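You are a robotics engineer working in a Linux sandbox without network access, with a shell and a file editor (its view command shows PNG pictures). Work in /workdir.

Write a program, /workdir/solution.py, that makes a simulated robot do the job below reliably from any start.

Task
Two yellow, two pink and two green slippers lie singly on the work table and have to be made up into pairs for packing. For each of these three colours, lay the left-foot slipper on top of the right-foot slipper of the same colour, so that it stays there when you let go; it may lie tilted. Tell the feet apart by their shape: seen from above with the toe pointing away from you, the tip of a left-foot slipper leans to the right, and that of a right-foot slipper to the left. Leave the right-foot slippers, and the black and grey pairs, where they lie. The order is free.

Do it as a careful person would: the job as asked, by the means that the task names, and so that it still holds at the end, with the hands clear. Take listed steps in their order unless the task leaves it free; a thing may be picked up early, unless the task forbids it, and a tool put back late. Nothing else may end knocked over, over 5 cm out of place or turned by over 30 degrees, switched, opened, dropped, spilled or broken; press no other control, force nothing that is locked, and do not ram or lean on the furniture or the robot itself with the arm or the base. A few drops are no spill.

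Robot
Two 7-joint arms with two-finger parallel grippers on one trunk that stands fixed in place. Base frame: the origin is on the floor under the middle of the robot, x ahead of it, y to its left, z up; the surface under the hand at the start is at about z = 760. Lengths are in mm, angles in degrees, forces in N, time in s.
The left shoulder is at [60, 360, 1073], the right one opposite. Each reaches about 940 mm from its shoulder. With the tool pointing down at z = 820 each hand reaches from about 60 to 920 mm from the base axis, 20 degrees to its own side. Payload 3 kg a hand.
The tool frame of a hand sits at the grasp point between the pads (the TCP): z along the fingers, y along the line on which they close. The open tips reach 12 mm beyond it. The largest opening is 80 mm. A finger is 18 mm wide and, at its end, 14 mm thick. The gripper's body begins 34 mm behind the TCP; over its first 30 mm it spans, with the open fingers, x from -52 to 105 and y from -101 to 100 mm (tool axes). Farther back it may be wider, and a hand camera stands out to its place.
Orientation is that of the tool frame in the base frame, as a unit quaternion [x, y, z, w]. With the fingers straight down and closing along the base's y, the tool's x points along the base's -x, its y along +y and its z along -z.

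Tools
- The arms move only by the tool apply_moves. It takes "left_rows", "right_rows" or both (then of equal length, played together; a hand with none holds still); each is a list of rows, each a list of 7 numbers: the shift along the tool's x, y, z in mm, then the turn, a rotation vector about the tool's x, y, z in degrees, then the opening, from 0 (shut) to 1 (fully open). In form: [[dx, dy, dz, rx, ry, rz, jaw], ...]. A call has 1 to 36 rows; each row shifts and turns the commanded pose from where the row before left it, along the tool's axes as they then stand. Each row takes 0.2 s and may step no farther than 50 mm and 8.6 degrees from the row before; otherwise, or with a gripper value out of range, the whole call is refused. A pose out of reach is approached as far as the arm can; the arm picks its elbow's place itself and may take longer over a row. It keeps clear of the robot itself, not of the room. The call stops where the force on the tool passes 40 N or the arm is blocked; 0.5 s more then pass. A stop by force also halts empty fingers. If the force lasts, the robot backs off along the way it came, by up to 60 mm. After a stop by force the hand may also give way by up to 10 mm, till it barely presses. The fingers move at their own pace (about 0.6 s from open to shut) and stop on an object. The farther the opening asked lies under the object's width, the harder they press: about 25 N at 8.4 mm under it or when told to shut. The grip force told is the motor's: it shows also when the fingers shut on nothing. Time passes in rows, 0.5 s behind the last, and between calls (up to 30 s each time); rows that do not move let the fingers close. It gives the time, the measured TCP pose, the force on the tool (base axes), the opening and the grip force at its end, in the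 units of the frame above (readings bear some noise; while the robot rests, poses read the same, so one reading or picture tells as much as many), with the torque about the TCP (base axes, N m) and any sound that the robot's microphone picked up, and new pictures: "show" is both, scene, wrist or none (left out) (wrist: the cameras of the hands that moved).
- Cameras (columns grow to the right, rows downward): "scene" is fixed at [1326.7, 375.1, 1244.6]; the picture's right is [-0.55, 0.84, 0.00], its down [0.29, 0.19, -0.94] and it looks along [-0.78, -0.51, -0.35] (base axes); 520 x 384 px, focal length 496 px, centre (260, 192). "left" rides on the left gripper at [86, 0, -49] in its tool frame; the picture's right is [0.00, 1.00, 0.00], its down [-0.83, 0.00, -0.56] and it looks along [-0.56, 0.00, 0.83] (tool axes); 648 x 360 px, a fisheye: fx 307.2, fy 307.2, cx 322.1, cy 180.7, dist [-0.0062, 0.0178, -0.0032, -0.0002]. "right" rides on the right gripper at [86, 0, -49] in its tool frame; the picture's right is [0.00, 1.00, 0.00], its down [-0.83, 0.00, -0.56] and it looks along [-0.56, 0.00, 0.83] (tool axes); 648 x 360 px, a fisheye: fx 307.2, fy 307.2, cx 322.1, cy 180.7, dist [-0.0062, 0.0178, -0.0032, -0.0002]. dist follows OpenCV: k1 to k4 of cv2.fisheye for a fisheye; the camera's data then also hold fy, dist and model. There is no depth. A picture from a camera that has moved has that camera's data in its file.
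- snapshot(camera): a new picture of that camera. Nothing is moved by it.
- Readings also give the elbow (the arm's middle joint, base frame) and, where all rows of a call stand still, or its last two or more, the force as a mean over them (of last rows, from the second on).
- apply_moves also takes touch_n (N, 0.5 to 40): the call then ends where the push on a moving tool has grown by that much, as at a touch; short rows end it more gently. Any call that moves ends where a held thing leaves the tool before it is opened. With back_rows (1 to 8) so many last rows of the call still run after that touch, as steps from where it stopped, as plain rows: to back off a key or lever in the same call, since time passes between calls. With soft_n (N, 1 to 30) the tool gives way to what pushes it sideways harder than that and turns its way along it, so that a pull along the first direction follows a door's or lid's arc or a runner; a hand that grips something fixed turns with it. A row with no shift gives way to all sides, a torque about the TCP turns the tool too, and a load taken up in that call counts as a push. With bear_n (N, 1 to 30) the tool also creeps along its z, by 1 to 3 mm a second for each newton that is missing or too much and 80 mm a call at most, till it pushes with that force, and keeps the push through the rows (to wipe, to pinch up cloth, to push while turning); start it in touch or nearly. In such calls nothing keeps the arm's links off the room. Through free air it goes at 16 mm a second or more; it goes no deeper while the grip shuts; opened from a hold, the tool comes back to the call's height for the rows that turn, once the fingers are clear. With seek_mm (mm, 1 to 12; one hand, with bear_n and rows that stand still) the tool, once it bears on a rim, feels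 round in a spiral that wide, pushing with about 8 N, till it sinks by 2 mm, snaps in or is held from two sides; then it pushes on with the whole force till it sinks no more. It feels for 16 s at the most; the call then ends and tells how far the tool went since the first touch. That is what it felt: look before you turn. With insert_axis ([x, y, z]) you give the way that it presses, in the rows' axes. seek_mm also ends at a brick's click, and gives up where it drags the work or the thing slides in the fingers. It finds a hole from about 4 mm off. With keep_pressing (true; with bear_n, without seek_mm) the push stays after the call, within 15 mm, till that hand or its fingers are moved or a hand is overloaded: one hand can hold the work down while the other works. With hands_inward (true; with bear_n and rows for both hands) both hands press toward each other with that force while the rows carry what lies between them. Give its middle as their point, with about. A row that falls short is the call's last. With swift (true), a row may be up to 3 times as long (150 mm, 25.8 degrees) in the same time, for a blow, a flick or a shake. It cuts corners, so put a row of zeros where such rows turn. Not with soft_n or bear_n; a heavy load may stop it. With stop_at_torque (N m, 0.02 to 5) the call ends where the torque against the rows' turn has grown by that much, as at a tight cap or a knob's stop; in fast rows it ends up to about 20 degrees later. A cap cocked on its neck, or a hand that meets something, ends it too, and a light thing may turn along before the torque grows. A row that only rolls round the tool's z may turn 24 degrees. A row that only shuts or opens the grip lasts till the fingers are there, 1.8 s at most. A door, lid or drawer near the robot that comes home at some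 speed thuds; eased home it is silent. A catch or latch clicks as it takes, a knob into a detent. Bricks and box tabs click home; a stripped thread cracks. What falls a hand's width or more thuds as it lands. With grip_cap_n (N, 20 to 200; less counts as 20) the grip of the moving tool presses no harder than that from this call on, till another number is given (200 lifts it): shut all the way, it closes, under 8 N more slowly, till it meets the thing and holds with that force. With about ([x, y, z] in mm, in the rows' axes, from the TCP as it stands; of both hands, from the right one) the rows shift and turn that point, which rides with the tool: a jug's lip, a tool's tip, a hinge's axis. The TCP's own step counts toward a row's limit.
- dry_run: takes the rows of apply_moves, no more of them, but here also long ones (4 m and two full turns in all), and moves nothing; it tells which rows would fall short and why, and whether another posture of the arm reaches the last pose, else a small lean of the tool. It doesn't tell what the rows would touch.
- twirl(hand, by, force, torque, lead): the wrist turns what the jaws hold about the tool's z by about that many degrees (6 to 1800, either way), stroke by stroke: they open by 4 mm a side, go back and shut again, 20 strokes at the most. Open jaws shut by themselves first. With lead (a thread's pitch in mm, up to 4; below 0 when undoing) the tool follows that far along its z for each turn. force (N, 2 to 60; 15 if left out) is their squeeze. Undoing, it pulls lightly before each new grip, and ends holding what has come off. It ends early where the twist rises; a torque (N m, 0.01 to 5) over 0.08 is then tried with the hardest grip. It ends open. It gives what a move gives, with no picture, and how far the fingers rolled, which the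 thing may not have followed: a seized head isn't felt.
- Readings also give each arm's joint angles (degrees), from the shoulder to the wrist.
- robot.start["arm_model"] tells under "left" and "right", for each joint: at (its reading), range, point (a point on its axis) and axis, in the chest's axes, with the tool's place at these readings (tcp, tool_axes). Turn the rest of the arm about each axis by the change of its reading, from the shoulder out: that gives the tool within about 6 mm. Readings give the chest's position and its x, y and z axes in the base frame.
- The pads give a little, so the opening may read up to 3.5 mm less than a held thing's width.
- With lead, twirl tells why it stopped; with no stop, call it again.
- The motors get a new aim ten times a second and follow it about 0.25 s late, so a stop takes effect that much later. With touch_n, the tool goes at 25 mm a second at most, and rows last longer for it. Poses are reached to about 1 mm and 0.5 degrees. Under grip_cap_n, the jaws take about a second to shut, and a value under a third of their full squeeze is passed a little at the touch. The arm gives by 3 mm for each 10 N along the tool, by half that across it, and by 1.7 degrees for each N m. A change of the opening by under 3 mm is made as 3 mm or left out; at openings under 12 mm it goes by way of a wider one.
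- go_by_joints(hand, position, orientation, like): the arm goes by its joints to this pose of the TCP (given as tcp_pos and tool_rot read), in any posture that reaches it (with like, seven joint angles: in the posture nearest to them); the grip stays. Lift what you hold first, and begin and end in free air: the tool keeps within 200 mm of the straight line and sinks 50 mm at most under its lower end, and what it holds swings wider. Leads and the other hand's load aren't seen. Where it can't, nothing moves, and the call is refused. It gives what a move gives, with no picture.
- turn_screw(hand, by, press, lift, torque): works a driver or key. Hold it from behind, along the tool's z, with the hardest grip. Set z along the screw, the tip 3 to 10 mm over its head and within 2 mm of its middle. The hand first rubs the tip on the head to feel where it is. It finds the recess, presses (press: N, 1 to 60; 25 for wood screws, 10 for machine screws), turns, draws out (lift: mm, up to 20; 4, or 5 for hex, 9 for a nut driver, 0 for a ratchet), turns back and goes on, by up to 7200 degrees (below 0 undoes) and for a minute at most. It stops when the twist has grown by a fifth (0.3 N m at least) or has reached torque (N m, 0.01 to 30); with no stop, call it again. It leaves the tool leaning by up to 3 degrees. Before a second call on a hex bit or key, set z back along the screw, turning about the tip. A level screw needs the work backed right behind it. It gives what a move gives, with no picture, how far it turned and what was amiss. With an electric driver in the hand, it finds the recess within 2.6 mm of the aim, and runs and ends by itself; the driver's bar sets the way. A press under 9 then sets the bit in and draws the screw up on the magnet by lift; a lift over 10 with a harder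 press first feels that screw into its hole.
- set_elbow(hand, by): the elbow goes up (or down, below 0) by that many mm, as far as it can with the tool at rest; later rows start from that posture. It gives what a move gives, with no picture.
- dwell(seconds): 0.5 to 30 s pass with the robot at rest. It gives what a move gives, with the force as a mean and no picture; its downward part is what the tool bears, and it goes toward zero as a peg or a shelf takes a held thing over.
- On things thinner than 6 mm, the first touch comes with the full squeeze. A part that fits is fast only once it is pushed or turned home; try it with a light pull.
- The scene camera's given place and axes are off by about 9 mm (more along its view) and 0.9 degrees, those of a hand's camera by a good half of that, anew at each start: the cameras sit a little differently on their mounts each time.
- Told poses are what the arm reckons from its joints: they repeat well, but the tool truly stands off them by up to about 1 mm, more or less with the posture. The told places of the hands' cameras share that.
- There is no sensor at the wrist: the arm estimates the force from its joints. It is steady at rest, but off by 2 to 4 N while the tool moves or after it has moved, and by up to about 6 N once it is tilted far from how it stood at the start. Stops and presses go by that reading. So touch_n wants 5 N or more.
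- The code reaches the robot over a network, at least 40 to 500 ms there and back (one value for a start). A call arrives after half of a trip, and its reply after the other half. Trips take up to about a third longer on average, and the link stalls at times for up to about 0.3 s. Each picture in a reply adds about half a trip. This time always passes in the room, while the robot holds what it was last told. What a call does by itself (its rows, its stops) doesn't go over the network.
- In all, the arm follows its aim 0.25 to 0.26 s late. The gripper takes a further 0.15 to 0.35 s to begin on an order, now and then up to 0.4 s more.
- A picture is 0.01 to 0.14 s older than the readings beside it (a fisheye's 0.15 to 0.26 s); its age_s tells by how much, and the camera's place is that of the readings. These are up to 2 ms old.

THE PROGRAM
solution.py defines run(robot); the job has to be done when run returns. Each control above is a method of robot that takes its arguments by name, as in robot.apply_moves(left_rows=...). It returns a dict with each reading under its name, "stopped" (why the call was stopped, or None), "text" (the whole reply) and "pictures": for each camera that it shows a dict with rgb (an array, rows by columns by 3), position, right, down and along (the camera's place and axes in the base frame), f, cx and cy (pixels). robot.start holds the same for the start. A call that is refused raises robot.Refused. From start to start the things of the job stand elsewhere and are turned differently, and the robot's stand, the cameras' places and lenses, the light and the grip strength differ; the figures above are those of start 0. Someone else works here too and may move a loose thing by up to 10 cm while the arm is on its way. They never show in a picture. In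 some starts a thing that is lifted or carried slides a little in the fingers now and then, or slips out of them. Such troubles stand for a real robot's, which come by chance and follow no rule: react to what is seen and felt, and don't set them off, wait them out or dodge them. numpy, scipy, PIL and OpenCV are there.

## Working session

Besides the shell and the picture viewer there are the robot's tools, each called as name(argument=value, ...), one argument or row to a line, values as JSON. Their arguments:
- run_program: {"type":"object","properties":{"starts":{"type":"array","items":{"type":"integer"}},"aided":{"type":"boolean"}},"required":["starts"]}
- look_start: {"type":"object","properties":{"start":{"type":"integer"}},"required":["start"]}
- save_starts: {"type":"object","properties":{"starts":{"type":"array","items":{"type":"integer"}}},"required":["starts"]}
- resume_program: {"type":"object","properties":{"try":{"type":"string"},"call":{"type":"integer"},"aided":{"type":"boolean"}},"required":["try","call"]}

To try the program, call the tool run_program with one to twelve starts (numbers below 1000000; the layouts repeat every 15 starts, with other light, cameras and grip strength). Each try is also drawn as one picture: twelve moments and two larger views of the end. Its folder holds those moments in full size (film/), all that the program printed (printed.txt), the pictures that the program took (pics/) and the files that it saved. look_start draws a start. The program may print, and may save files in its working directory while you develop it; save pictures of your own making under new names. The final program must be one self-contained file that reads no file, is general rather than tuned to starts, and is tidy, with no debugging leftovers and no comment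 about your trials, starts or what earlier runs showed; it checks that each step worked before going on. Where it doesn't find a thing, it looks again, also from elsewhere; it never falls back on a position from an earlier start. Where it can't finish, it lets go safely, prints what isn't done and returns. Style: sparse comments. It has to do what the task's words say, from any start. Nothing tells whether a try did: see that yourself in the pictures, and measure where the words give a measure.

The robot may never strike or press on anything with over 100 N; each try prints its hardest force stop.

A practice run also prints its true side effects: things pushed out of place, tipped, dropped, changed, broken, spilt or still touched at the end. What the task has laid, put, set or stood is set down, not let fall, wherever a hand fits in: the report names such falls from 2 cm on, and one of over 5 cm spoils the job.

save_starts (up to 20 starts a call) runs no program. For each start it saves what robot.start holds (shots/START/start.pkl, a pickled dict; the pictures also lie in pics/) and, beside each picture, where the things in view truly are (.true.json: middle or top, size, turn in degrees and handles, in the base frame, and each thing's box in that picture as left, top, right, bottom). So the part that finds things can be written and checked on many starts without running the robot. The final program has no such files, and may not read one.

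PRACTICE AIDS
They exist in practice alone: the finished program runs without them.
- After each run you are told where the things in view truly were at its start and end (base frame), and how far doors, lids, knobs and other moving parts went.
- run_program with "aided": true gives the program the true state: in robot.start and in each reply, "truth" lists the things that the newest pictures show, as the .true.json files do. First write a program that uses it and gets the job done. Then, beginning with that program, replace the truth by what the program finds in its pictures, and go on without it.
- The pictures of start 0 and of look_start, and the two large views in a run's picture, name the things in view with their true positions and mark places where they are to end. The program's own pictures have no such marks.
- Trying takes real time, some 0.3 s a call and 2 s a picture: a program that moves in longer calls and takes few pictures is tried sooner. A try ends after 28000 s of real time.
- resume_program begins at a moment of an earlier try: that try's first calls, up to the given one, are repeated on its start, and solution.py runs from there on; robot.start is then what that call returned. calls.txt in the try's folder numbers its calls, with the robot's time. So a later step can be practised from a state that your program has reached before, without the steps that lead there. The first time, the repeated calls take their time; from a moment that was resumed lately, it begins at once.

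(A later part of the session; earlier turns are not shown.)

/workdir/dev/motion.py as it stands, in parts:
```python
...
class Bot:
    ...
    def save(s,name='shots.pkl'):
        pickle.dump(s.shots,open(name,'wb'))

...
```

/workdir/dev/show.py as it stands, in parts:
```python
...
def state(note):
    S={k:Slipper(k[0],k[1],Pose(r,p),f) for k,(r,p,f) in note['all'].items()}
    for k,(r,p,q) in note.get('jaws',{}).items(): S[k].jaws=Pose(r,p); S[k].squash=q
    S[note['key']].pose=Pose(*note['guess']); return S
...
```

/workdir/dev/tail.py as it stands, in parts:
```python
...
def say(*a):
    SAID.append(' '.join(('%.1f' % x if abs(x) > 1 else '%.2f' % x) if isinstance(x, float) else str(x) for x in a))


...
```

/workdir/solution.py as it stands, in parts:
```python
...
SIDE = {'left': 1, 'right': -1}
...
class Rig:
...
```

```bash
cd /workdir && cat src/c_job.py
```

```text
def is_stacked(left, right):
    x, y, z = right.pose.inv()(left.middle)
    lowest = left.world(MESH)[:, 2].min() - TABLE
    askew = abs(wrap(2 * (left.heading - right.heading))) / 2
    return abs(x) < 55 and abs(y) < 22 and 70 < z < 125 and lowest > 8 and left.tilt < 35 and askew < 25


# The job

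class Job:
    def __init__(self, robot):
        self.rig = Rig(robot)
        self.slippers, self.homes, self.lost = {}, {}, set()
        self.failed = {colour: [] for colour in SCALE}

    def pair(self, colour):
        return self.slippers[colour, LEFT], self.slippers[colour, RIGHT]

    def besides(self, *these):
        return [s for s in self.slippers.values() if s not in these]

    def known(self, colour):
        return (colour, LEFT) in self.slippers and colour not in self.lost

    def done(self, colour):
        return self.known(colour) and is_stacked(*self.pair(colour))

    def sweeps(self):
        """Gives sets of pictures of the table from above and from both sides, each set from other places."""
        rig = self.rig
        for aside in (150, 260, 60):
            views = []
            for hand, side in SIDE.items():
                rig.park()
                for x, dip in ((480, 76), (740, 96)):
                    with contextlib.suppress(Setback):
                        rig.fly(hand, camera_pose(np.array([x, side * aside, 1170.0]), 180, dip))
                        views += rig.look(hand)
            rig.park()
            views += rig.look(*SIDE, 'scene')
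            yield views

    def survey(self):
        for views in self.sweeps():
            self.slippers = find_pairs(views)
            if all(self.known(colour) for colour in SCALE):
                break
        self.homes = {s.colour: s.pose for s in self.slippers.values() if s.foot == LEFT}

    def review(self):
        """Looks at everything afresh."""
        for views in self.sweeps():
            missed = [s for s in self.slippers.values() if not self.track(s, views)]
            self.lost = {s.colour for s in missed if not self.track(s, views, tumbled=True)}
            if not self.lost:
                break

    def track(self, slipper, views, tumbled=False):
        """Brings a slipper's pose up to date; tells whether it was found."""
        others, guess = self.besides(slipper), copy.copy(slipper)
        share = fit([guess], views, others, (16, 12, 9, 6, 4, 4), trust=(8, 6), if_hidden=0.7)[0]
        if share < 0.68:
            guesses = nearby_guesses(slipper, views, others)
            if tumbled:
                guesses += tumbled_guesses(slipper, views, others)
            better, elsewhere = best_guess(guesses, views, others, (24, 16, 12, 8, 5, 4, 4))
            if better > share + min(0.05 + elsewhere.gap_to(slipper) / 1500, 0.2):
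                share, guess = better, elsewhere
        if share < MATCH:
            return False
        slipper.pose, slipper.squash = guess.pose, guess.squash
        slipper.flat = not guess.jaws and guess.tilt < 3 and abs(guess.pose.pos[2] - TABLE) < 5
        return True

    def check(self, colour, *cameras):
        """Looks at a pair; gives how far each of the two is from where it was thought to be."""
        views, pair = self.rig.look(*cameras), self.pair(colour)
        before = [copy.copy(s) for s in pair]
        missed = [s for s in pair if not self.track(s, views)]
        if not all(self.track(s, views) for s in missed):
            raise Setback(f'a {colour} slipper is not where it was expected')
        return [now.gap_to(then) for now, then in zip(pair, before)]

    def free_spots(self, left):
        """Poses on the table about where a slipper first lay."""
        spots = [self.homes[left.colour] @ Pose(turn('z', half_turn), [0, 0, 0]) + [-shift, 0, 0]
                 for half_turn in (0, 180) for shift in (0, 25, 50)]
        return [spot for spot in spots if headroom(left, [spot], self.besides(left)) < 2] or spots[:1]

    def choose(self, colour):
        left, right = self.pair(colour)
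        others, failed = self.besides(left, right), self.failed[colour]
        plan = best_plan(left, right, others, failed=failed)
        if plan.cost < np.inf:
            return plan
        # No single grip does it: set the slipper down where and how the next grip can.
        options = []
        for spot in self.free_spots(left):
            plan = best_plan(left, right, others, (0,), spot, failed)
            options.append((plan.cost + best_plan(left.at(spot), right, others).cost, plan))
        cost, plan = min(options, key=lambda option: option[0], default=(np.inf, None))
        return plan if cost < np.inf else None

    def draw_near(self, left):
        rig = self.rig
        if left.tilt > 30:
            raise Setback(f'the {left.colour} left-foot slipper lies so that its strap cannot be gripped')
        hand, press, shift = best_drag(left, self.besides(left), self.homes[left.colour].pos - [20, 0, 0])
        rig.park()
        rig.opening[hand] = 0
        rig.fly(hand, eased(hand, press + UP * 130))
        rig.creep(hand, press + UP * 50)
        if max(self.check(left.colour, *SIDE)) < 8:
            rig.move(hand, press + UP * -8, step=6, touch_n=6)
            rig.move(hand, rig.tool(hand) + shift, step=6, bear_n=9)
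            rig.move(hand, rig.tool(hand) + UP * 60, step=10)

    def pick(self, plan, left, idle):
        rig, hand = self.rig, plan.hand

        def grip():
            return left.pose @ plan.pinch(left)

        def look():
            if max(self.check(left.colour, hand, idle)) > 15:
                raise Setback(f'a {left.colour} slipper has been moved')

        rig.opening[hand] = PINCH_OPENING
        rig.fly(hand, overhead_pose(hand, left.middle, grip()))
        look()
        rig.fly(hand, eased(hand, grip().back(35) + UP * 130))
        for rise in (55, 0):
            rig.creep(hand, grip().back(35) + UP * rise)
            look()
        rig.creep(hand, grip().back(30))
        rig.move(hand, grip(), step=6, touch_n=8)
        if np.linalg.norm(rig.tool(hand).pos - grip().pos) > 6:
            raise Blocked('the fingers met something before the strap')
        rig.set_jaws(hand, 0)
        if not rig.holds(hand):
            raise Blocked('the fingers shut on nothing')
        left.jaws, left.flat = rig.tool(hand), False

    def carry(self, hand, left, goals, lower=False):
        """Moves the held slipper through the goals; with lower, only till it touches something."""
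        rig = self.rig
        hold = left.pose.inv() @ rig.tool(hand)
        try:
            if lower:
                rig.move(hand, *(goal @ hold for goal in goals), step=3, touch_n=5)
            else:
                rig.creep(hand, *(goal @ hold for goal in goals))
        finally:
            left.pose, left.jaws = rig.tool(hand) @ hold.inv(), rig.tool(hand)
            if not rig.holds(hand):
                raise Setback(f'the {left.colour} slipper slipped out')

    def place(self, plan, left, right, idle):
        hand, down = plan.hand, False
        self.carry(hand, left, [left.pose + UP * 50])
        for _ in range(10):
            self.check(left.colour, hand, idle, 'scene')
            goal = plan.goal(left, right)
            along, across, above = np.abs(goal.inv()(left.world([25, 0, 0])) - left.sized([25, 0, 0]))
            if down and along < 12 and across < 5 and above < 10:
                return
            hover = goal + UP * 16
            if down:
                self.carry(hand, left, [left.pose + UP * 20])
            down = not down and left.gap_to(left.at(hover)) < 8
            if down:
                self.carry(hand, left, [goal + UP * 10])
                self.carry(hand, left, [goal + UP * -7], lower=True)
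            else:
                self.carry(hand, left, route(left, hover, self.besides(left)))
        raise Blocked(f'the {left.colour} slipper could not be lined up')

    def let_go(self, hand, left):
        """Opens the fingers and draws them out of the strap."""
        rig = self.rig
        left.jaws = None
        if rig.holds(hand):
            rig.set_jaws(hand, RELEASE_OPENING)
        tool = rig.tool(hand)
        if tool.pos[2] < TABLE + 230:
            rig.move(hand, *withdrawal(tool, left.pose), step=10, touch_n=12)

    def set_down(self, hand, left, spot):
        with contextlib.suppress(Setback):
            self.carry(hand, left, route(left, spot + UP * 20, self.besides(left)))
        with contextlib.suppress(Setback):
            if self.rig.holds(hand):
                drop = left.world(MESH)[:, 2].min() - TABLE + 10
                self.carry(hand, left, [left.pose + UP * -drop], lower=True)

    def transfer(self, colour, plan):
        rig, hand = self.rig, plan.hand
        left, right = self.pair(colour)
        idle, origin = OTHER[hand], left.pose
        places = [(pose @ plan.pinch(left)).pos for pose in (left.pose, plan.goal(left, right))]
        rig.rest(hand)
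        rig.fly(idle, watch_pose(idle, (left.middle + right.middle) / 2 + UP * 60, hand, places))
        try:
            self.pick(plan, left, idle)
            self.place(plan, left, right, idle)
        except Setback as setback:
            self.failed[colour].append((plan.choice, 5 if isinstance(setback, Blocked) else 1))
            if rig.holds(hand):
                self.set_down(hand, left, origin)
            raise
        finally:
            self.let_go(hand, left)
        rig.fly(hand, overhead_pose(hand, left.middle, rig.tool(hand)))
        self.check(colour, hand, idle, 'scene')
        rig.rest(hand)

    def work(self):
        self.survey()
        tries, reviewed = dict.fromkeys(SCALE, 0), True
        while True:
            colour = next((c for c in SCALE if self.known(c) and not self.done(c) and tries[c] < 6), None)
            if not colour and reviewed:
                return
            if colour:
                tries[colour] += 1
                reviewed = False
                try:
                    plan = self.choose(colour)
                    if plan:
                        self.transfer(colour, plan)
                        continue
                    self.draw_near(self.slippers[colour, LEFT])
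                except Setback as setback:
                    print(setback)
            self.review()
            reviewed = True


def run(robot):
    job = Job(robot)
    try:
        job.work()
    except Setback as setback:
        print(setback)
    with contextlib.suppress(Setback):
        job.rig.park()
    for colour in SCALE:
        print(f'{colour} pair:', 'done' if job.done(colour) else 'NOT done')
```

View /workdir/runs/035_start90412/film.png

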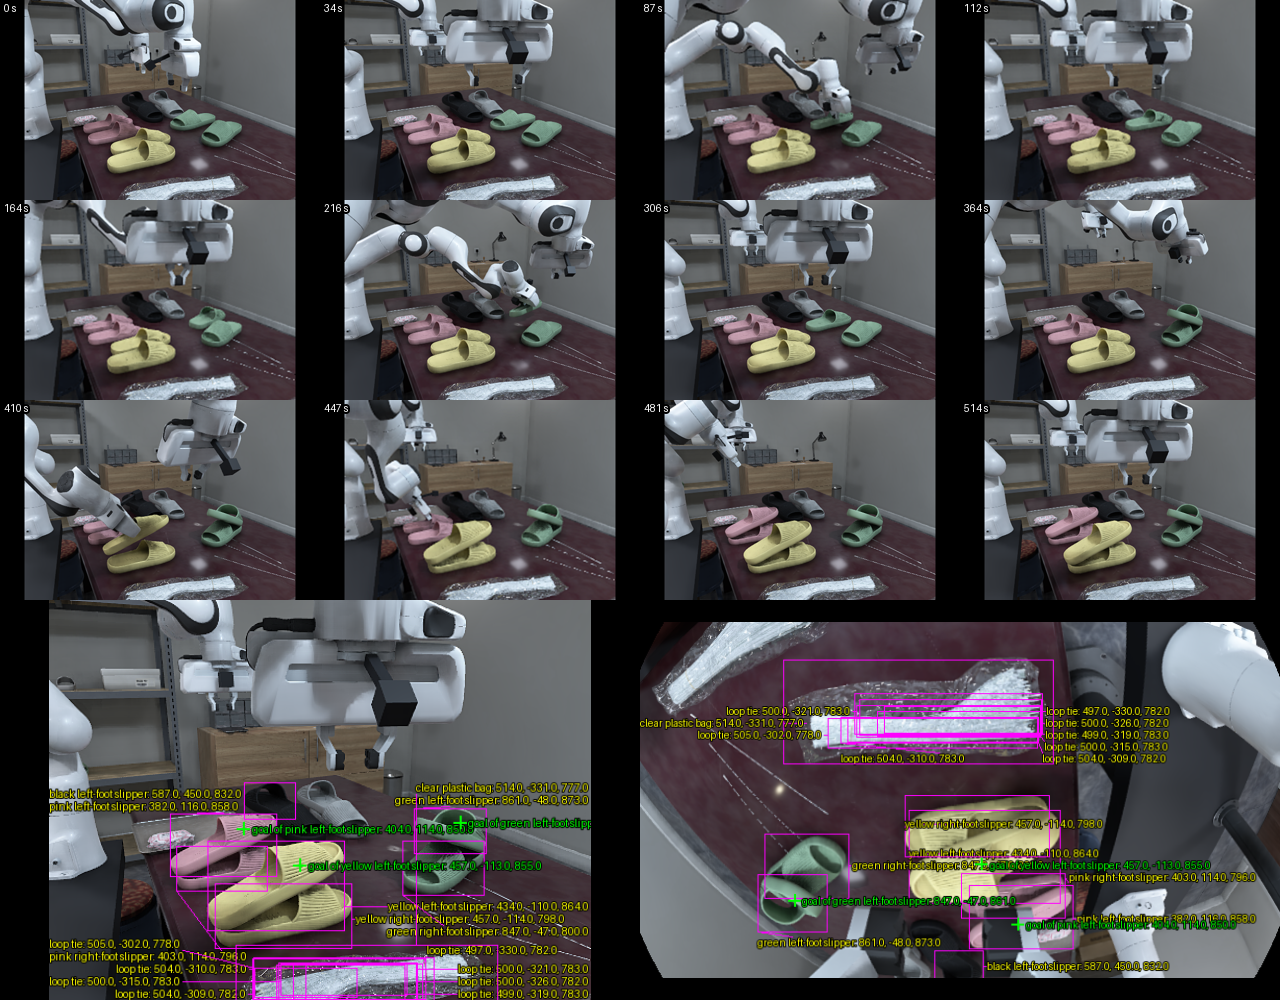

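```bash
cd /workdir && wc -l runs/035_start90412/calls.txt && ls runs/035_start90412/film runs/035_start90412/pics | head -300 | tr '\n' ' ' && cat dev/build.sh dev/tail.py
```

```text
356 runs/035_start90412/calls.txt
runs/035_start90412/film: 00_0s.png 01_34s.png 02_87s.png 03_112s.png 04_164s.png 05_216s.png 06_306s.png 07_364s.png 08_410s.png 09_447s.png 10_481s.png 11_514s.png  runs/035_start90412/pics: 000_left.json 000_left.png 000_right.json 000_right.png 000_scene.json 000_scene.png 006_left.json 006_left.png 010_left.json 010_left.png 015_right.json 015_right.png 019_right.json 019_right.png 023_left.json 023_left.png 024_right.json 024_right.png 025_scene.json 025_scene.png 031_left.json 031_left.png 032_right.json 032_right.png 037_left.json 037_left.png 038_right.json 038_right.png 042_left.json 042_left.png 043_right.json 043_right.png 051_left.json 051_left.png 052_right.json 052_right.png 053_scene.json 053_scene.png 059_left.json 059_left.png 060_right.json 060_right.png 061_scene.json 061_scene.png 064_left.json 064_left.png 065_right.json 065_right.png 066_scene.json 066_scene.png 070_left.json 070_left.png 071_right.json 071_right.png 072_scene.json 072_scene.png 079_left.json 079_left.png 080_right.json 080_right.png 081_scene.json 081_scene.png 089_right.json 089_right.png 090_left.json 090_left.png 095_right.json 095_right.png 096_left.json 096_left.png 099_right.json 099_right.png 100_left.json 100_left.png 108_right.json 108_right.png 109_left.json 109_left.png 110_scene.json 110_scene.png 118_left.json 118_left.png 122_left.json 122_left.png 127_right.json 127_right.png 130_right.json 130_right.png 134_left.json 134_left.png 135_right.json 135_right.png 136_scene.json 136_scene.png 141_left.json 141_left.png 142_right.json 142_right.png 146_left.json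 146_left.png 147_right.json 147_right.png 151_left.json 151_left.png 152_right.json 152_right.png 159_left.json 159_left.png 160_right.json 160_right.png 161_scene.json 161_scene.png 164_left.json 164_left.png 165_right.json 165_right.png 166_scene.json 166_scene.png 170_left.json 170_left.png 171_right.json 171_right.png 172_scene.json 172_scene.png 178_left.json 178_left.png 179_right.json 179_right.png 180_scene.json 180_scene.png 187_right.json 187_right.png 188_left.json 188_left.png 192_right.json 192_right.png 193_left.json 193_left.png 196_right.json 196_right.png 197_left.json 197_left.png 207_left.json 207_left.png 210_left.json 210_left.png 214_right.json 214_right.png 218_right.json 218_right.png 221_left.json 221_left.png 222_right.json 222_right.png 223_scene.json 223_scene.png 227_right.json 227_right.png 228_left.json 228_left.png 232_right.json 232_right.png 233_left.json 233_left.png 237_right.json 237_right.png 238_left.json 238_left.png 245_right.json 245_right.png 246_left.json 246_left.png 247_scene.json 247_scene.png 250_right.json 250_right.png 251_left.json 251_left.png 252_scene.json 252_scene.png 255_right.json 255_right.png 256_left.json 256_left.png 257_scene.json 257_scene.png 261_right.json 261_right.png 262_left.json 262_left.png 263_scene.json 263_scene.png 269_right.json 269_right.png 270_left.json 270_left.png 271_scene.json 271_scene.png 277_left.json 277_left.png 278_right.json 278_right.png 283_left.json 283_left.png 284_right.json 284_right.png 287_left.json 287_left.png 288_right.json 288_right.png 295_left.json 295_left.png 296_right.json 296_right.png 297_scene.json 297_scene.png 300_left.json 300_left.png 301_right.json 301_right.png 302_scene.json 302_scene.png 305_left.json 305_left.png 306_right.json 306_right.png 307_scene.json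 307_scene.png 311_left.json 311_left.png 312_right.json 312_right.png 313_scene.json 313_scene.png 319_left.json 319_left.png 320_right.json 320_right.png 321_scene.json 321_scene.png 327_right.json 327_right.png 328_left.json 328_left.png 332_right.json 332_right.png 333_left.json 333_left.png 337_right.json 337_right.png 338_left.json 338_left.png 345_right.json 345_right.png 346_left.json 346_left.png 347_scene.json 347_scene.png 350_right.json 350_right.png 351_left.json 351_left.png 352_scene.json 352_scene.png 356_right.json 356_right.png 357_left.json 357_left.png 358_scene.json 358_scene.png 364_right.json 364_right.png 365_left.json 365_left.png 366_scene.json 366_scene.png 371_left.json 371_left.png 374_left.json 374_left.png 378_right.json 378_right.png 382_right.json 382_right.png 385_left.json #!/bin/sh
cd /workdir
cat src/a_see.py src/b_move.py src/c_job.py "$@" > solution.py
if [ $# -gt 0 ]; then python - <<'PY'
s=open('solution.py').read()
def before(anchor,line):
    global s
    assert s.count(anchor)==1,anchor
    s=s.replace(anchor,line+'\n'+anchor)
before("        if share < MATCH:\n            return False","        self.note(slipper, guess, share, SEEN[0], views)")
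before("    return (matched + if_hidden","    SEEN[:] = seen")
before("MATCH = 0.4","SEEN = []")
before("            if down and along < 12","            print('   off', along, across, above, left.squash)")
before("        places = [(pose @ plan.pinch(left))","        print(colour, hand, plan.wall, plan.lean, plan.way, round(plan.cost))")
before("        rig.rest(hand)\n\n    def work","        print('   stack', right.pose.inv()(left.middle), Rotation.from_matrix(right.pose.rot.T @ left.pose.rot).as_euler('ZYX', degrees=True))")
open('solution.py','w').write(s)
PY
fi
python -c "import ast;ast.parse(open('solution.py').read())" && wc solution.py


# ---- development only ----
import pickle, time
np.set_printoptions(precision=1, suppress=True, linewidth=200)
LOG, TRUTH, SAID = [], {}, []
_print = print


def say(*a):
    SAID.append(' '.join(('%.1f' % x if abs(x) > 1 else '%.2f' % x) if isinstance(x, float) else str(x) for x in a))


def print(*a):
    say(*a)
    if not str(a[0]).startswith('  '):
        _print(SAID[-1])


_call, _view, _run = Rig.call, Rig.view, run


def call(self, tool, **a):
    before = self.state.get(a.get('hand', '') + '_joint angles')
    try:
        r = _call(self, tool, **a)
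    except Setback as e:
        print('REFUSED', str(e)[:200])
        raise
    if tool == 'go_by_joints':
        print('unwind', a['hand'], np.round(before[:3]), np.round(r[a['hand'] + '_joint angles'][:3]))
    for t in r.get('truth') or []:
        TRUTH[t['name']] = t
    if r.get('stopped'):
        say('   t %.0f stop:' % r['t'], r['stopped'])
    return r


def view(self, name, picture):
    v = _view(self, name, picture)
    v.index = len(LOG)
    LOG.append(dict(name=name, picture=dict(picture, rgb=cv2.imencode('.jpg', np.asarray(picture['rgb'], np.uint8), [cv2.IMWRITE_JPEG_QUALITY, 97, cv2.IMWRITE_JPEG_SAMPLING_FACTOR, cv2.IMWRITE_JPEG_SAMPLING_FACTOR_444])[1]), parts=v.hand_parts, truth=dict(TRUTH), t=self.state['t'],
                    mount=self.mounts[name].copy(), state={k: x for k, x in self.state.items() if k not in ('pictures', 'truth', 'arm_model')}))
    return v


NOTES = []


def note(self, slipper, guess, share, seen, views):
    t = TRUTH.get('%s %s-foot slipper' % (slipper.colour, 'left' if slipper.foot == LEFT else 'right'))
    err = ''
    if t:
        p = guess.world(MESH)
        err = 'err %s yaw %.1f tilt %.1f/%.1f' % (guess.world([0, 0, 38]) - t['centre'], wrap(guess.heading - t['yaw'] - 90), guess.tilt, t['tilt'])
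    say('   t %.0f v%d %s%+d share %.2f seen %d moved %.1f %s' % (self.rig.state['t'], views[0].index, slipper.colour[0], slipper.foot, share, seen, guess.gap_to(slipper), err))
    NOTES.append(dict(views=[v.index for v in views], key=(slipper.colour, slipper.foot), guess=(guess.pose.rot, guess.pose.pos),
                      all={k: (s.pose.rot.copy(), s.pose.pos.copy(), s.flat) for k, s in self.slippers.items()}, share=share,
                      jaws={k: (s.jaws.rot, s.jaws.pos, (guess if s is slipper else s).squash) for k, s in self.slippers.items() if s.jaws}))


Rig.call, Rig.view, Job.note = call, view, note


def run(robot):
    try:
        _run(robot)
    finally:
        pickle.dump((LOG, NOTES), open('log.pkl', 'wb'))
        open('said.txt', 'w').write('\n'.join(SAID) + '\n')
```

```bash
cd /workdir && cp solution.py tmp/final_v1.py && cat > dev/forces.py <<'EOF'


_call2 = Rig.call
CALLS = []


def call2(self, tool, **a):
    before = {h: np.array(self.state[h + '_tcp_pos']) for h in SIDE}
    r = _call2(self, tool, **a)
    CALLS.append(tool)
    if tool == 'apply_moves':
        h = 'left' if 'left_rows' in a else 'right'
        say('      call %d t %.1f %s rows %d %s from %s to %s force %s open %.1f joints %s' % (len(CALLS), r['t'], h, len(a[h + '_rows']), {k: v for k, v in a.items() if not k.endswith('rows')}, before[h], np.array(r[h + '_tcp_pos']), np.array(r[h + '_wrist_force']), r[h + '_opening'], np.array(r[h + '_joint angles'])))
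        if r.get('stopped'):
            say('      TEXT', r['text'][:500].replace('\n', ' | '))
    return r


Rig.call = call2
EOF
dev/build.sh dev/tail.py dev/forces.py
```

```text
 1223  6544 54584 solution.py
```

run_program(
  starts=[90412],
)

```text
start 90412: the program ran to its end; ended at 471 s after 300 calls; force stops 1, the hardest at 40 N; side effects: none; picture: runs/036_start90412/film.png
truly, at the start (base frame, mm): yellow left-foot slipper middle [483.0, -5.0, 798.0], turned -81.0 degrees; yellow right-foot slipper middle [456.0, -113.0, 798.0], turned -85.0 degrees; pink left-foot slipper middle [390.0, 239.0, 796.0], turned -84.0 degrees; pink right-foot slipper middle [403.0, 114.0, 796.0], turned -84.0 degrees; green left-foot slipper middle [800.0, 126.0, 800.0], turned 101.0 degrees; green right-foot slipper middle [848.0, -46.0, 801.0], turned 114.0 degrees; black right-foot slipper middle [610.0, 340.0, 801.0], turned -168.0 degrees; loop tie middle [504.0, -309.0, 782.0]; loop tie middle [505.0, -302.0, 778.0]; loop tie middle [504.0, -310.0, 783.0]; loop tie middle [501.0, -298.0, 776.0]; black left-foot slipper middle [587.0, 450.0, 832.0], turned 12.0 degrees; loop tie middle [500.0, -315.0, 783.0]; loop tie middle [499.0, -319.0, 783.0]; loop tie middle [500.0, -321.0, 783.0]; loop tie middle [500.0, -326.0, 782.0]
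truly, at the end (base frame, mm): yellow left-foot slipper middle [435.0, -110.0, 864.0], turned -84.0 degrees; yellow right-foot slipper middle [456.0, -113.0, 798.0], turned -85.0 degrees; pink left-foot slipper middle [383.0, 115.0, 858.0], turned -85.0 degrees; pink right-foot slipper middle [403.0, 114.0, 796.0], turned -84.0 degrees; green left-foot slipper middle [858.0, -40.0, 873.0], turned -67.0 degrees; green right-foot slipper middle [848.0, -46.0, 800.0], turned 114.0 degrees; loop tie middle [497.0, -330.0, 782.0]; black left-foot slipper middle [587.0, 450.0, 832.0], turned 12.0 degrees; loop tie middle [500.0, -326.0, 782.0]; loop tie middle [500.0, -321.0, 783.0]; loop tie middle [499.0, -319.0, 783.0]; loop tie middle [500.0, -315.0, 783.0]; loop tie middle [504.0, -310.0, 783.0]; loop tie middle [504.0, -309.0, 782.0]; clear plastic bag middle [514.0, -331.0, 777.0]; loop tie middle [505.0, -302.0, 778.0]
green left -1 10 0 34
a green slipper has been moved
green left -1 10 0 37
green right -1 50 -1 5
yellow left 1 30 1 12
pink right -1 30 1 1
green pair: done
yellow pair: done
pink pair: done
```

```bash
cd /workdir && cut -c1-260 runs/036_start90412/said.txt | head -130
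```

```text
      call 1 t 3.2 right rows 13 {} from [ 563.4 -151.4 1041.7] to [ 445.6 -391.8 1108.9] force [ 0.9  0.1 -0.7] open 80.0 joints [ 14.8 -32.3 -19.1 143.1  -5.5  67.  -79.6]
      call 2 t 6.4 left rows 13 {} from [ 557.2  246.2 1037.3] to [ 445.1  391.3 1108.2] force [-0.1  0.8  1.8] open 80.0 joints [  8.5 -31.4 -13.5 143.3  -2.2  66.8 -82.1]
      call 3 t 10.2 left rows 16 {} from [ 445.1  391.3 1108.2] to [ 415.6  150.1 1095.1] force [-0.6  1.9  0.3] open 80.0 joints [  37.5  -33.7   -3.6  152.5  -18.7   45.7 -134.5]
      call 6 t 14.1 left rows 10 {} from [ 415.6  150.2 1095.3] to [ 706.1  150.3 1075.9] force [0.  2.2 0.3] open 80.0 joints [  26.7   10.3  -10.2  118.   -35.    16.  -132.1]
      call 9 t 19.4 left rows 17 {} from [ 706.   150.2 1076.1] to [ 445.6  390.9 1109.8] force [0.6 0.2 0.7] open 80.0 joints [  7.4 -31.1 -12.6 143.   -1.5  67.1 -82.5]
      call 10 t 23.2 right rows 16 {} from [ 446.1 -391.4 1108.8] to [ 415.8 -149.5 1094.4] force [ 1.3 -2.3 -0.2] open 80.0 joints [  43.   -33.8   -8.9  152.3  -22.6   46.4 -131.4]
      call 13 t 27.1 right rows 10 {} from [ 415.9 -149.7 1094.5] to [ 705.5 -150.  1076.7] force [ 0.3 -0.9 -2.4] open 80.0 joints [  32.7   10.4  -16.1  118.1  -33.    16.3 -133.4]
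      call 16 t 32.3 right rows 17 {} from [ 705.5 -150.1 1076.5] to [ 446.4 -392.1 1107.5] force [ 2.3  0.4 -0.8] open 80.0 joints [ 14.3 -32.  -18.8 143.2  -5.1  66.7 -80.2]
green left -1 10 0 34
      call 21 t 42.1 right rows 12 {} from [ 446.6 -391.9 1107.5] to [ 783.8 -199.9 1081.2] force [-0.4 -1.4 -2.1] open 80.0 joints [ 18.1  32.9 -14.1  73.6  28.5  70.6 -81.8]
      call 22 t 46.5 left rows 15 {} from [ 445.8  390.9 1109.7] to [ 744.6  113.3 1028.6] force [-1.4  0.9  1.9] open 21.9 joints [18.9 44.  -0.8 57.7  5.6 87.1 28.7]
   t 48 v7 g+1 share 0.87 seen 348 moved 1.1 
   t 48 v7 g-1 share 0.79 seen 390 moved 0.8 
      call 26 t 49.6 left rows 5 {} from [ 744.6  113.7 1029. ] to [778.  175.9 968.9] force [-3.3 -1.4  0.6] open 21.9 joints [15.  51.1 -2.2 53.9  4.  84.9 23.5]
      call 27 t 53.5 left rows 7 {'touch_n': 10} from [778.  175.9 968.9] to [799.1 171.1 894.1] force [-1.6  1.2 -0.9] open 21.9 joints [14.6 63.8 -2.  42.   4.1 84.2 24.1]
   t 55 v9 g+1 share 0.89 seen 303 moved 59.3 
   t 55 v9 g-1 share 0.85 seen 294 moved 0.4 
      call 31 t 57.4 left rows 7 {'touch_n': 12} from [798.8 171.4 893.5] to [802.7 171.8 922.7] force [ 0.6  1.3 -1.3] open 21.9 joints [14.2 68.6 -1.9 29.   4.  92.5 24.4]
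a green slipper has been moved
      call 32 t 61.4 left rows 17 {} from [802.7 171.8 922.7] to [ 445.9  391.7 1108.6] force [-1.8 -0.1 -1.5] open 21.9 joints [  1.7 -30.5  -7.7 143.1   1.5  66.8 -85.7]
      call 33 t 64.6 right rows 12 {} from [ 784.  -199.4 1081.2] to [ 445.5 -392.8 1109.1] force [ 1.1 -0.9 -0.4] open 80.0 joints [ 15.1 -32.2 -19.5 142.9  -5.6  67.2 -79.5]
      call 34 t 68.4 left rows 16 {} from [ 446.   391.5 1108.3] to [ 415.9  149.8 1094.8] force [-0.2  0.9  0.1] open 21.9 joints [  31.5  -33.4    2.2  152.5  -14.    45.  -137.8]
      call 37 t 72.3 left rows 10 {} from [ 416.   149.8 1094.8] to [ 705.8  149.3 1076.5] force [1.3 2.2 0.3] open 21.9 joints [  19.5   10.2   -2.7  117.7  -37.7   16.6 -130.4]
      call 40 t 77.6 left rows 17 {} from [ 705.6  149.1 1076.6] to [ 444.9  390.4 1108.8] force [1.1 1.7 0.3] open 21.9 joints [  0.1 -30.6  -6.  143.2   2.1  67.  -85.6]
      call 41 t 81.4 right rows 16 {} from [ 445.7 -392.7 1109.1] to [ 415.7 -149.4 1093.4] force [ 1.4 -2.4 -0.2] open 80.0 joints [  43.3  -33.7   -9.1  152.4  -23.1   46.4 -131.3]
      call 44 t 85.3 right rows 10 {} from [ 415.7 -149.6 1093.5] to [ 705.5 -149.9 1077.2] force [ 0.1 -1.  -3.1] open 80.0 joints [  32.9   10.3  -16.4  118.3  -32.6   15.8 -133.8]
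      call 47 t 90.6 right rows 17 {} from [ 705.5 -150.  1077.1] to [ 445.5 -391.3 1108.7] force [ 1.3  0.  -1.1] open 80.0 joints [ 14.6 -32.4 -18.8 143.3  -5.6  66.7 -79.2]
   t 92 v11 g+1 share 0.90 seen 604 moved 2.1 
   t 92 v11 g-1 share 0.82 seen 553 moved 0.9 
   t 92 v11 y+1 share 0.82 seen 500 moved 0.2 
   t 92 v11 y-1 share 0.85 seen 603 moved 0.2 
   t 92 v11 p+1 share 0.81 seen 601 moved 0.2 
   t 92 v11 p-1 share 0.87 seen 536 moved 0.1 
      call 52 t 97.7 left rows 18 {} from [ 445.   390.6 1109. ] to [741.9  88.9 925.3] force [ 0.   1.3 -1.7] open 0.0 joints [  18.5   35.3    4.6   93.9  -14.    37.6 -148.2]
      call 53 t 101.5 left rows 7 {'touch_n': 10} from [741.9  88.9 925.3] to [741.6  88.3 845.7] force [ 0.6  1.5 -0.2] open 0.0 joints [  18.5   43.1    4.1   93.4  -15.9   30.5 -146.2]
   t 103 v18 g+1 share 0.87 seen 149 moved 2.7 
   t 103 v18 g-1 share 0.90 seen 153 moved 0.3 
   t 106 stop: stopped in row 10 (left hand): the force on the tool changed by as much as was asked; the commanded pose now lies on the row's line, as far along as the tool got
      call 57 t 106.2 left rows 10 {'touch_n': 6} from [741.7  88.1 846. ] to [741.9  88.1 792.7] force [-0.5  0.6 -0.6] open 0.0 joints [  20.5   49.1    1.6   91.3  -15.4   26.4 -145.4]
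      TEXT t: 106.2 | left_tcp_pos: [741.9, 88.1, 792.7] | left_tool_rot: [0.991, 0.002, 0.13, -0.001] | left_wrist_force: [-0.5, 0.6, -0.6] | left_torque: [-0.06, -0.1, -0.04] | left_opening: 0.0 | left_finger_force: 32.5 | left_joint angles: [20.5, 49.1, 1.6
   t 109 stop: stopped in row 11 (left hand): the force on the tool passed its limit at 40 N (the readings are from after the stop); the commanded pose is now the measured one
      call 58 t 109.0 left rows 15 {'bear_n': 9} from [741.9  88.1 792.7] to [694.3 103.1 793.1] force [-3.6  0.6  4.9] open 10.1 joints [  21.6   42.2    0.1  105.   -18.    19.1 -141.8]
      TEXT t: 109.0 | left_tcp_pos: [694.3, 103.1, 793.1] | left_tool_rot: [0.991, 0.002, 0.136, 0.0] | left_wrist_force: [-3.6, 0.6, 4.9] | left_torque: [0.04, -0.07, -0.09] | left_opening: 10.1 | left_finger_force: 0.0 | left_joint angles: [21.6, 42.2, 0.1, 
      call 59 t 111.0 left rows 7 {} from [694.3 103.1 793.1] to [693.8 102.7 852.3] force [ 0.4  1.6 -0.8] open 0.0 joints [  19.9   35.     2.4  107.1  -17.4   24.5 -143.2]
      call 60 t 115.6 left rows 20 {} from [693.8 102.7 852.3] to [ 444.9  391.9 1108.1] force [-1.1 -0.8  0.7] open 0.0 joints [ -0.8 -30.7  -5.4 143.5   2.7  66.6 -86.9]
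      call 61 t 119.4 left rows 16 {} from [ 444.9  391.9 1108.1] to [ 416.9  149.3 1093.2] force [-0.6  2.5 -1.5] open 0.0 joints [  28.2  -33.2    5.3  152.6  -11.6   44.4 -139.5]
      call 64 t 123.3 left rows 10 {} from [ 416.9  149.4 1093.3] to [ 706.   149.2 1077.2] force [ 0.8  1.  -0.2] open 0.0 joints [  15.7   10.2    1.2  117.4  -39.5   17.6 -129. ]
      call 67 t 128.6 left rows 17 {} from [ 706.   149.  1077.2] to [ 445.5  392.5 1108.2] force [-0.8  2.  -0.7] open 0.0 joints [ -1.9 -30.5  -4.6 143.3   3.1  66.6 -87.2]
      call 68 t 132.4 right rows 16 {} from [ 445.6 -391.1 1108.6] to [ 416.8 -149.1 1094.9] force [ 1.  -2.7 -1.3] open 80.0 joints [  43.1  -33.6   -9.   152.1  -22.5   46.5 -131.7]
      call 71 t 136.3 right rows 10 {} from [ 416.8 -149.3 1094.9] to [ 704.7 -150.7 1076.8] force [ 0.6 -2.7 -2.4] open 80.0 joints [  32.6   10.2  -16.1  118.4  -32.7   16.1 -133.6]
      call 74 t 141.6 right rows 17 {} from [ 704.5 -150.7 1076.9] to [ 446.8 -392.4 1107.6] force [ 1.7  0.  -0.5] open 80.0 joints [ 13.9 -31.9 -18.4 143.2  -4.9  66.5 -80.2]
   t 143 v20 g+1 share 0.87 seen 625 moved 51.0 
   t 143 v20 g-1 share 0.82 seen 591 moved 0.7 
   t 143 v20 y+1 share 0.82 seen 521 moved 0.4 
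   t 143 v20 y-1 share 0.84 seen 597 moved 0.3 
   t 143 v20 p+1 share 0.79 seen 599 moved 0.3 
   t 143 v20 p-1 share 0.87 seen 531 moved 0.2 
      call 79 t 149.0 left rows 18 {} from [ 445.7  392.2 1108.2] to [692.8  96.9 925.2] force [-0.3  1.5 -0.6] open 0.0 joints [  18.2   27.7    5.3  106.5  -15.2   33.  -145.3]
      call 80 t 152.8 left rows 7 {'touch_n': 10} from [692.8  96.9 925.2] to [693.   97.3 845.3] force [-0.7  1.2 -0.1] open 0.0 joints [  18.9   36.1    3.8  106.1  -18.3   25.1 -142.7]
   t 154 v27 g+1 share 0.87 seen 162 moved 2.4 
   t 154 v27 g-1 share 0.89 seen 144 moved 0.8 
   t 157 stop: stopped in row 10 (left hand): the force on the tool changed by as much as was asked; the commanded pose now lies on the row's line, as far along as the tool got
      call 84 t 157.4 left rows 10 {'touch_n': 6} from [693.   97.4 844.8] to [692.5  97.5 794.9] force [ 0.4  0.8 -0.1] open 0.0 joints [  19.6   42.1    2.6  104.4  -20.3   20.9 -140.6]
      TEXT t: 157.4 | left_tcp_pos: [692.5, 97.5, 794.9] | left_tool_rot: [0.992, -0.001, 0.129, -0.001] | left_wrist_force: [0.4, 0.8, -0.1] | left_torque: [-0.06, -0.04, -0.12] | left_opening: 0.0 | left_finger_force: 0.0 | left_joint angles: [19.6, 42.1, 2.
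      call 85 t 159.2 left rows 6 {'bear_n': 9} from [692.5  97.5 794.9] to [671.2 110.4 792.2] force [ 2.2  2.3 15.3] open 0.0 joints [  19.8   39.4    1.5  110.5  -22.    16.8 -139.1]
      call 86 t 161.2 left rows 7 {} from [671.2 110.4 792.2] to [669.4 112.8 844.8] force [0.4 2.5 1.3] open 0.0 joints [  17.5   32.5    4.3  112.9  -20.9   21.6 -140.9]
      call 87 t 165.8 left rows 20 {} from [669.4 112.8 844.8] to [ 445.5  390.2 1109.8] force [-1.8  0.3  0.4] open 0.0 joints [ -4.6 -30.4  -1.9 143.    4.6  67.2 -87.9]
      call 88 t 169.6 left rows 16 {} from [ 445.5  390.2 1109.8] to [ 416.   150.3 1092.8] force [-1.   0.7 -0.2] open 0.0 joints [  25.3  -33.6    8.2  152.9   -9.    44.2 -141.9]
      call 91 t 173.5 left rows 10 {} from [ 416.1  150.4 1092.8] to [ 705.3  150.9 1077.6] force [ 2.5  2.2 -0.4] open 0.0 joints [  11.7   10.     5.2  117.5  -40.3   17.8 -128.4]
      call 94 t 178.8 left rows 17 {} from [ 705.   150.7 1077.7] to [ 446.2  391.7 1108.8] force [-0.6  0.6 -0.2] open 0.0 joints [ -6.9 -30.2   0.  143.1   5.4  66.9 -88.9]
      call 95 t 182.6 right rows 16 {} from [ 446.8 -392.2 1107.3] to [ 415.5 -149.5 1095.3] force [ 1.  -1.6  0.2] open 80.0 joints [  42.2  -33.8   -8.   152.2  -22.    46.5 -132. ]
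      call 98 t 186.5 right rows 10 {} from [ 415.4 -150.  1095.1] to [ 706.3 -150.1 1076.3] force [-0.2 -2.5 -1.8] open 80.0 joints [  31.6   10.5  -15.2  118.   -32.7   16.1 -133.4]
      call 101 t 191.7 right rows 17 {} from [ 706.  -149.8 1076.6] to [ 446.7 -392.9 1107.5] force [ 1.6  0.6 -0.2] open 80.0 joints [ 12.9 -31.7 -17.7 143.1  -4.4  66.6 -80.6]
   t 193 v29 g+1 share 0.87 seen 637 moved 27.5 
   t 193 v29 g-1 share 0.82 seen 605 moved 0.6 
   t 193 v29 y+1 share 0.82 seen 522 moved 0.4 
   t 193 v29 y-1 share 0.84 seen 592 moved 0.3 
   t 193 v29 p+1 share 0.81 seen 601 moved 0.2 
   t 193 v29 p-1 share 0.88 seen 537 moved 0.2 
green left -1 10 0 37
      call 106 t 197.3 right rows 12 {} from [ 447.  -392.7 1107.3] to [ 772.9 -200.6 1082.1] force [-0.1 -0.9 -2.4] open 80.0 joints [ 17.7  30.3 -12.8  77.2  27.6  69.3 -82.4]
      call 107 t 201.0 left rows 14 {} from [ 445.9  391.6 1108.3] to [ 726.9  111.2 1030.1] force [-0.3  0.1 -0.1] open 22.0 joints [10.5 39.7 13.5 65.8 -3.8 83.7 30.2]
   t 202 v36 g+1 share 0.89 seen 351 moved 1.4 
   t 202 v36 g-1 share 0.79 seen 375 moved 1.2 
      call 111 t 204.1 left rows 5 {} from [ 726.9  111.3 1030.3] to [776.2 166.9 968.5] force [ 0.2 -0.9 -0.1] open 22.0 joints [ 8.9 52.1 10.7 52.8 -5.9 85.7 25.2]
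      call 112 t 207.7 left rows 7 {'touch_n': 10} from [776.2 166.9 968.5] to [782.8 166.4 893.9] force [0.1 0.  0.5] open 22.0 joints [ 9.4 57.6  9.7 53.8 -6.5 79.2 25.2]
   t 209 v38 g+1 share 0.90 seen 293 moved 0.8 
   t 209 v38 g-1 share 0.86 seen 319 moved 0.4 
      call 116 t 212.1 left rows 5 {'touch_n': 10} from [782.7 166.4 894.1] to [784.  164.9 838.9] force [-0.3 -1.8  1.7] open 22.0 joints [ 9.6 62.4  9.4 53.3 -6.5 75.  24.7]
   t 213 v40 g+1 share 0.91 seen 249 moved 0.4 
   t 213 v40 g-1 share 0.86 seen 261 moved 1.0 
      call 120 t 214.5 left rows 1 {'touch_n': 10} from [784.1 165.1 838.7] to [783.1 165.4 833. ] force [-1.2  0.   0.1] open 22.0 joints [ 9.4 61.8  9.4 55.3 -6.4 73.1 25.1]
      call 121 t 216.3 left rows 5 {'touch_n': 8} from [783.1 165.4 833. ] to [777.6 166.9 804.2] force [-0.8 -0.7  2.3] open 22.0 joints [ 9.6 63.2  9.  57.1 -6.8 70.2 25.1]
      call 122 t 217.5 left rows 1 {} from [777.6 166.9 804.2] to [777.6 167.3 804.2] force [-0.3  0.   1.7] open 4.0 joints [ 9.6 63.3  8.9 56.9 -6.9 70.4 25.1]
      call 124 t 221.2 left rows 5 {'touch_n': 10} from [777.5 167.1 804.2] to [778.1 166.6 854.5] force [-0.2  1.6 -1.5] open 3.6 joints [ 9.5 58.6  9.2 57.9 -6.3 74.  25.1]
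   t 222 v42 g+1 share 0.89 seen 272 moved 10.1 
   t 222 v42 g-1 share 0.87 seen 331 moved 0.7 
   off 43.6 4.7 51.4 0.31
      call 129 t 232.6 left rows 36 {'touch_n': 10} from [778.  166.6 854.1] to [782.2 116.4 942.5] force [0.1 1.2 0.2] open 3.6 joints [ -0.9  48.9  29.2  70.  -22.3  63.7 -72.6]
      call 130 t 241.7 left rows 29 {'touch_n': 10} from [782.2 116.4 942.5] to [784.4  83.  820.8] force [-1.8  0.6 -0.5] open 3.6 joints [  -3.8   60.6   34.7   74.7  -40.6   44.9 -131. ]
   t 243 v45 g+1 share 0.87 seen 260 moved 3.9 
   t 243 v45 g-1 share 0.87 seen 375 moved 0.2 
   off 0.19 1.1 15.3 0.31
      call 135 t 244.2 left rows 1 {'touch_n': 10} from [784.3  83.1 820.9] to [781.7  83.6 815.6] force [-1.1 -0.6 -1.8] open 3.6 joints [  -3.5   60.3   33.8   76.   -42.    43.6 -130.5]
   t 246 stop: stopped in row 5 (left hand): the force on the tool changed by as much as was asked; the commanded pose now lies on the row's line, as far along as the tool got
      call 136 t 245.9 left rows 6 {'touch_n': 5} from [781.7  83.6 815.6] to [783.1  83.6 804.1] force [ 0.3  0.5 -1.4] open 3.6 joints [  -3.    61.6   33.3   74.9  -42.1   43.1 -130.6]
      TEXT t: 245.9 | left_tcp_pos: [783.1, 83.6, 804.1] | left_tool_rot: [0.993, 0.068, 0.094, 0.039] | left_wrist_force: [0.3, 0.5, -1.4] | left_torque: [-0.11, 0.02, -0.04] | left_opening: 3.6 | left_finger_force: 42.0 | left_joint angles: [-3.0, 61.6, 33.3
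   t 247 v48 g+1 share 0.88 seen 248 moved 2.6 
   t 247 v48 g-1 share 0.86 seen 358 moved 0.2 
   off 0.11 0.23 0.46 0.31
      call 141 t 248.9 left rows 1 {} from [783.   83.7 804.1] to [783.   83.6 804. ] force [ 0.2  0.9 -1.3] open 25.6 joints [  -3.    61.6   33.3   75.   -42.1   43.1 -130.6]
      call 143 t 253.0 left rows 7 {'touch_n': 12} from [783.   83.7 804.1] to [776.4  86.5 864.4] force [ 0.4  1.6 -0.9] open 25.6 joints [  -5.6   54.5   35.9   79.6  -39.8   46.1 -131.1]
      call 144 t 255.4 left rows 9 {} from [776.4  86.5 864.4] to [ 732.5  121.4 1032. ] force [ 0.5  1.1 -0.9] open 25.6 joints [  -9.3   23.7   33.1  105.2  -53.9   33.7 -113.5]
   t 256 v51 g+1 share 0.91 seen 455 moved 4.6 
   t 256 v51 g-1 share 0.83 seen 448 moved 0.4 
   stack [  -4.6 -187.4   31.4] [166.    0.1  -0.6]
      call 149 t 260.9 left rows 16 {} from [ 732.6  121.3 1031.8] to [ 444.2  390.7 1107.1] force [-0.2  0.  -0.3] open 25.6 joints [ -32.6  -33.2   22.3  143.    18.7   69.5 -100.2]
green right -1 50 -1 5
      call 150 t 264.1 right rows 12 {} from [ 773.1 -200.8 1082.1] to [ 445.5 -391.6 1107.9] force [ 1.3  0.5 -1.4] open 80.0 joints [ 11.1 -31.6 -16.  143.2  -3.3  66.8 -81.5]
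      call 151 t 266.9 left rows 10 {} from [ 444.8  390.7 1107.2] to [ 753.5  375.4 1151.8] force [-0.9  2.3  0.2] open 25.6 joints [-27.8  27.   28.8  74.7   7.   78.6 -83.3]
      call 152 t 271.9 right rows 18 {} from [ 445.8 -391.6 1107.9] to [ 735.4  115.4 1031.2] force [ 0.1 -1.9 -2.4] open 22.0 joints [  38.7   39.6   -3.3   77.4  -18.8   32.8 -145.1]
   t 273 v54 g+1 share 0.84 seen 353 moved 1.0 
   t 273 v54 g-1 share 0.78 seen 305 moved 1.3 
      call 156 t 275.2 right rows 6 {} from [ 735.5  115.2 1031.4] to [769.9  85.9 960.1] force [ 0.  -1.5 -2. ] open 22.0 joints [  52.3   49.7  -27.6   80.   -38.4   14.8 -119.3]
      call 157 t 278.8 right rows 7 {'touch_n': 10} from [769.9  85.9 960.1] to [769.8  85.9 884.8] force [-0.5 -1.3 -0.2] open 22.0 joints [  53.1   58.3  -30.5   77.1  -40.1   10.6 -112.2]
   t 280 v56 g+1 share 0.81 seen 283 moved 0.7 
   t 280 v56 g-1 share 0.82 seen 239 moved 1.1 
      call 161 t 283.1 right rows 5 {'touch_n': 10} from [769.8  85.8 884.9] to [769.1  86.4 830. ] force [-0.2 -1.  -0.4] open 22.0 joints [  53.    65.3  -31.6   72.9  -40.2    9.4 -108. ]
   t 284 v58 g+1 share 0.79 seen 258 moved 0.7 
   t 284 v58 g-1 share 0.80 seen 223 moved 0.5 
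```

```bash
cd /workdir && sed -n 150,200p runs/035_start90412/calls.txt | tr '\n' ';' && python - <<'EOF'
from PIL import Image
d='/workdir/runs/035_start90412/pics/'
names=['187_right','188_left','192_right','193_left','196_right','197_left','108_right','109_left']
W=Image.new('RGB',(1296,360*4))
for i,n in enumerate(names):
    W.paste(Image.open(d+n+'.png'),((i%2)*648,(i//2)*360))
W.save('/workdir/tmp/m.png')
EOF
```

```text
150 229.8 s apply_moves;151 230.9 s dwell;152 233.9 s apply_moves;153 236.3 s apply_moves;154 237.4 s dwell;155 237.5 s snapshot;156 237.6 s snapshot;157 237.8 s snapshot;158 241.8 s apply_moves;159 245.2 s apply_moves;160 247.9 s apply_moves;161 252.9 s apply_moves;162 254.0 s dwell;163 254.1 s snapshot;164 254.2 s snapshot;165 256.2 s apply_moves;166 259.8 s apply_moves;167 260.9 s dwell;168 261.0 s snapshot;169 261.2 s snapshot;170 264.1 s apply_moves;171 265.2 s dwell;172 265.3 s snapshot;173 265.5 s snapshot;174 266.5 s apply_moves;175 268.1 s apply_moves;176 271.1 s apply_moves;177 276.4 s apply_moves;178 279.1 s apply_moves;179 282.9 s apply_moves;180 283.9 s dwell;181 284.0 s snapshot;182 286.7 s apply_moves;183 287.8 s dwell;184 287.9 s snapshot;185 292.0 s apply_moves;186 295.8 s apply_moves;187 296.9 s dwell;188 297.0 s snapshot;189 299.7 s apply_moves;190 300.8 s dwell;191 300.9 s snapshot;192 305.0 s apply_moves;193 306.1 s dwell;194 306.1 s snapshot;195 306.3 s snapshot;196 306.5 s snapshot;197 309.2 s apply_moves;198 313.6 s apply_moves;199 314.7 s dwell;200 314.8 s snapshot;
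```

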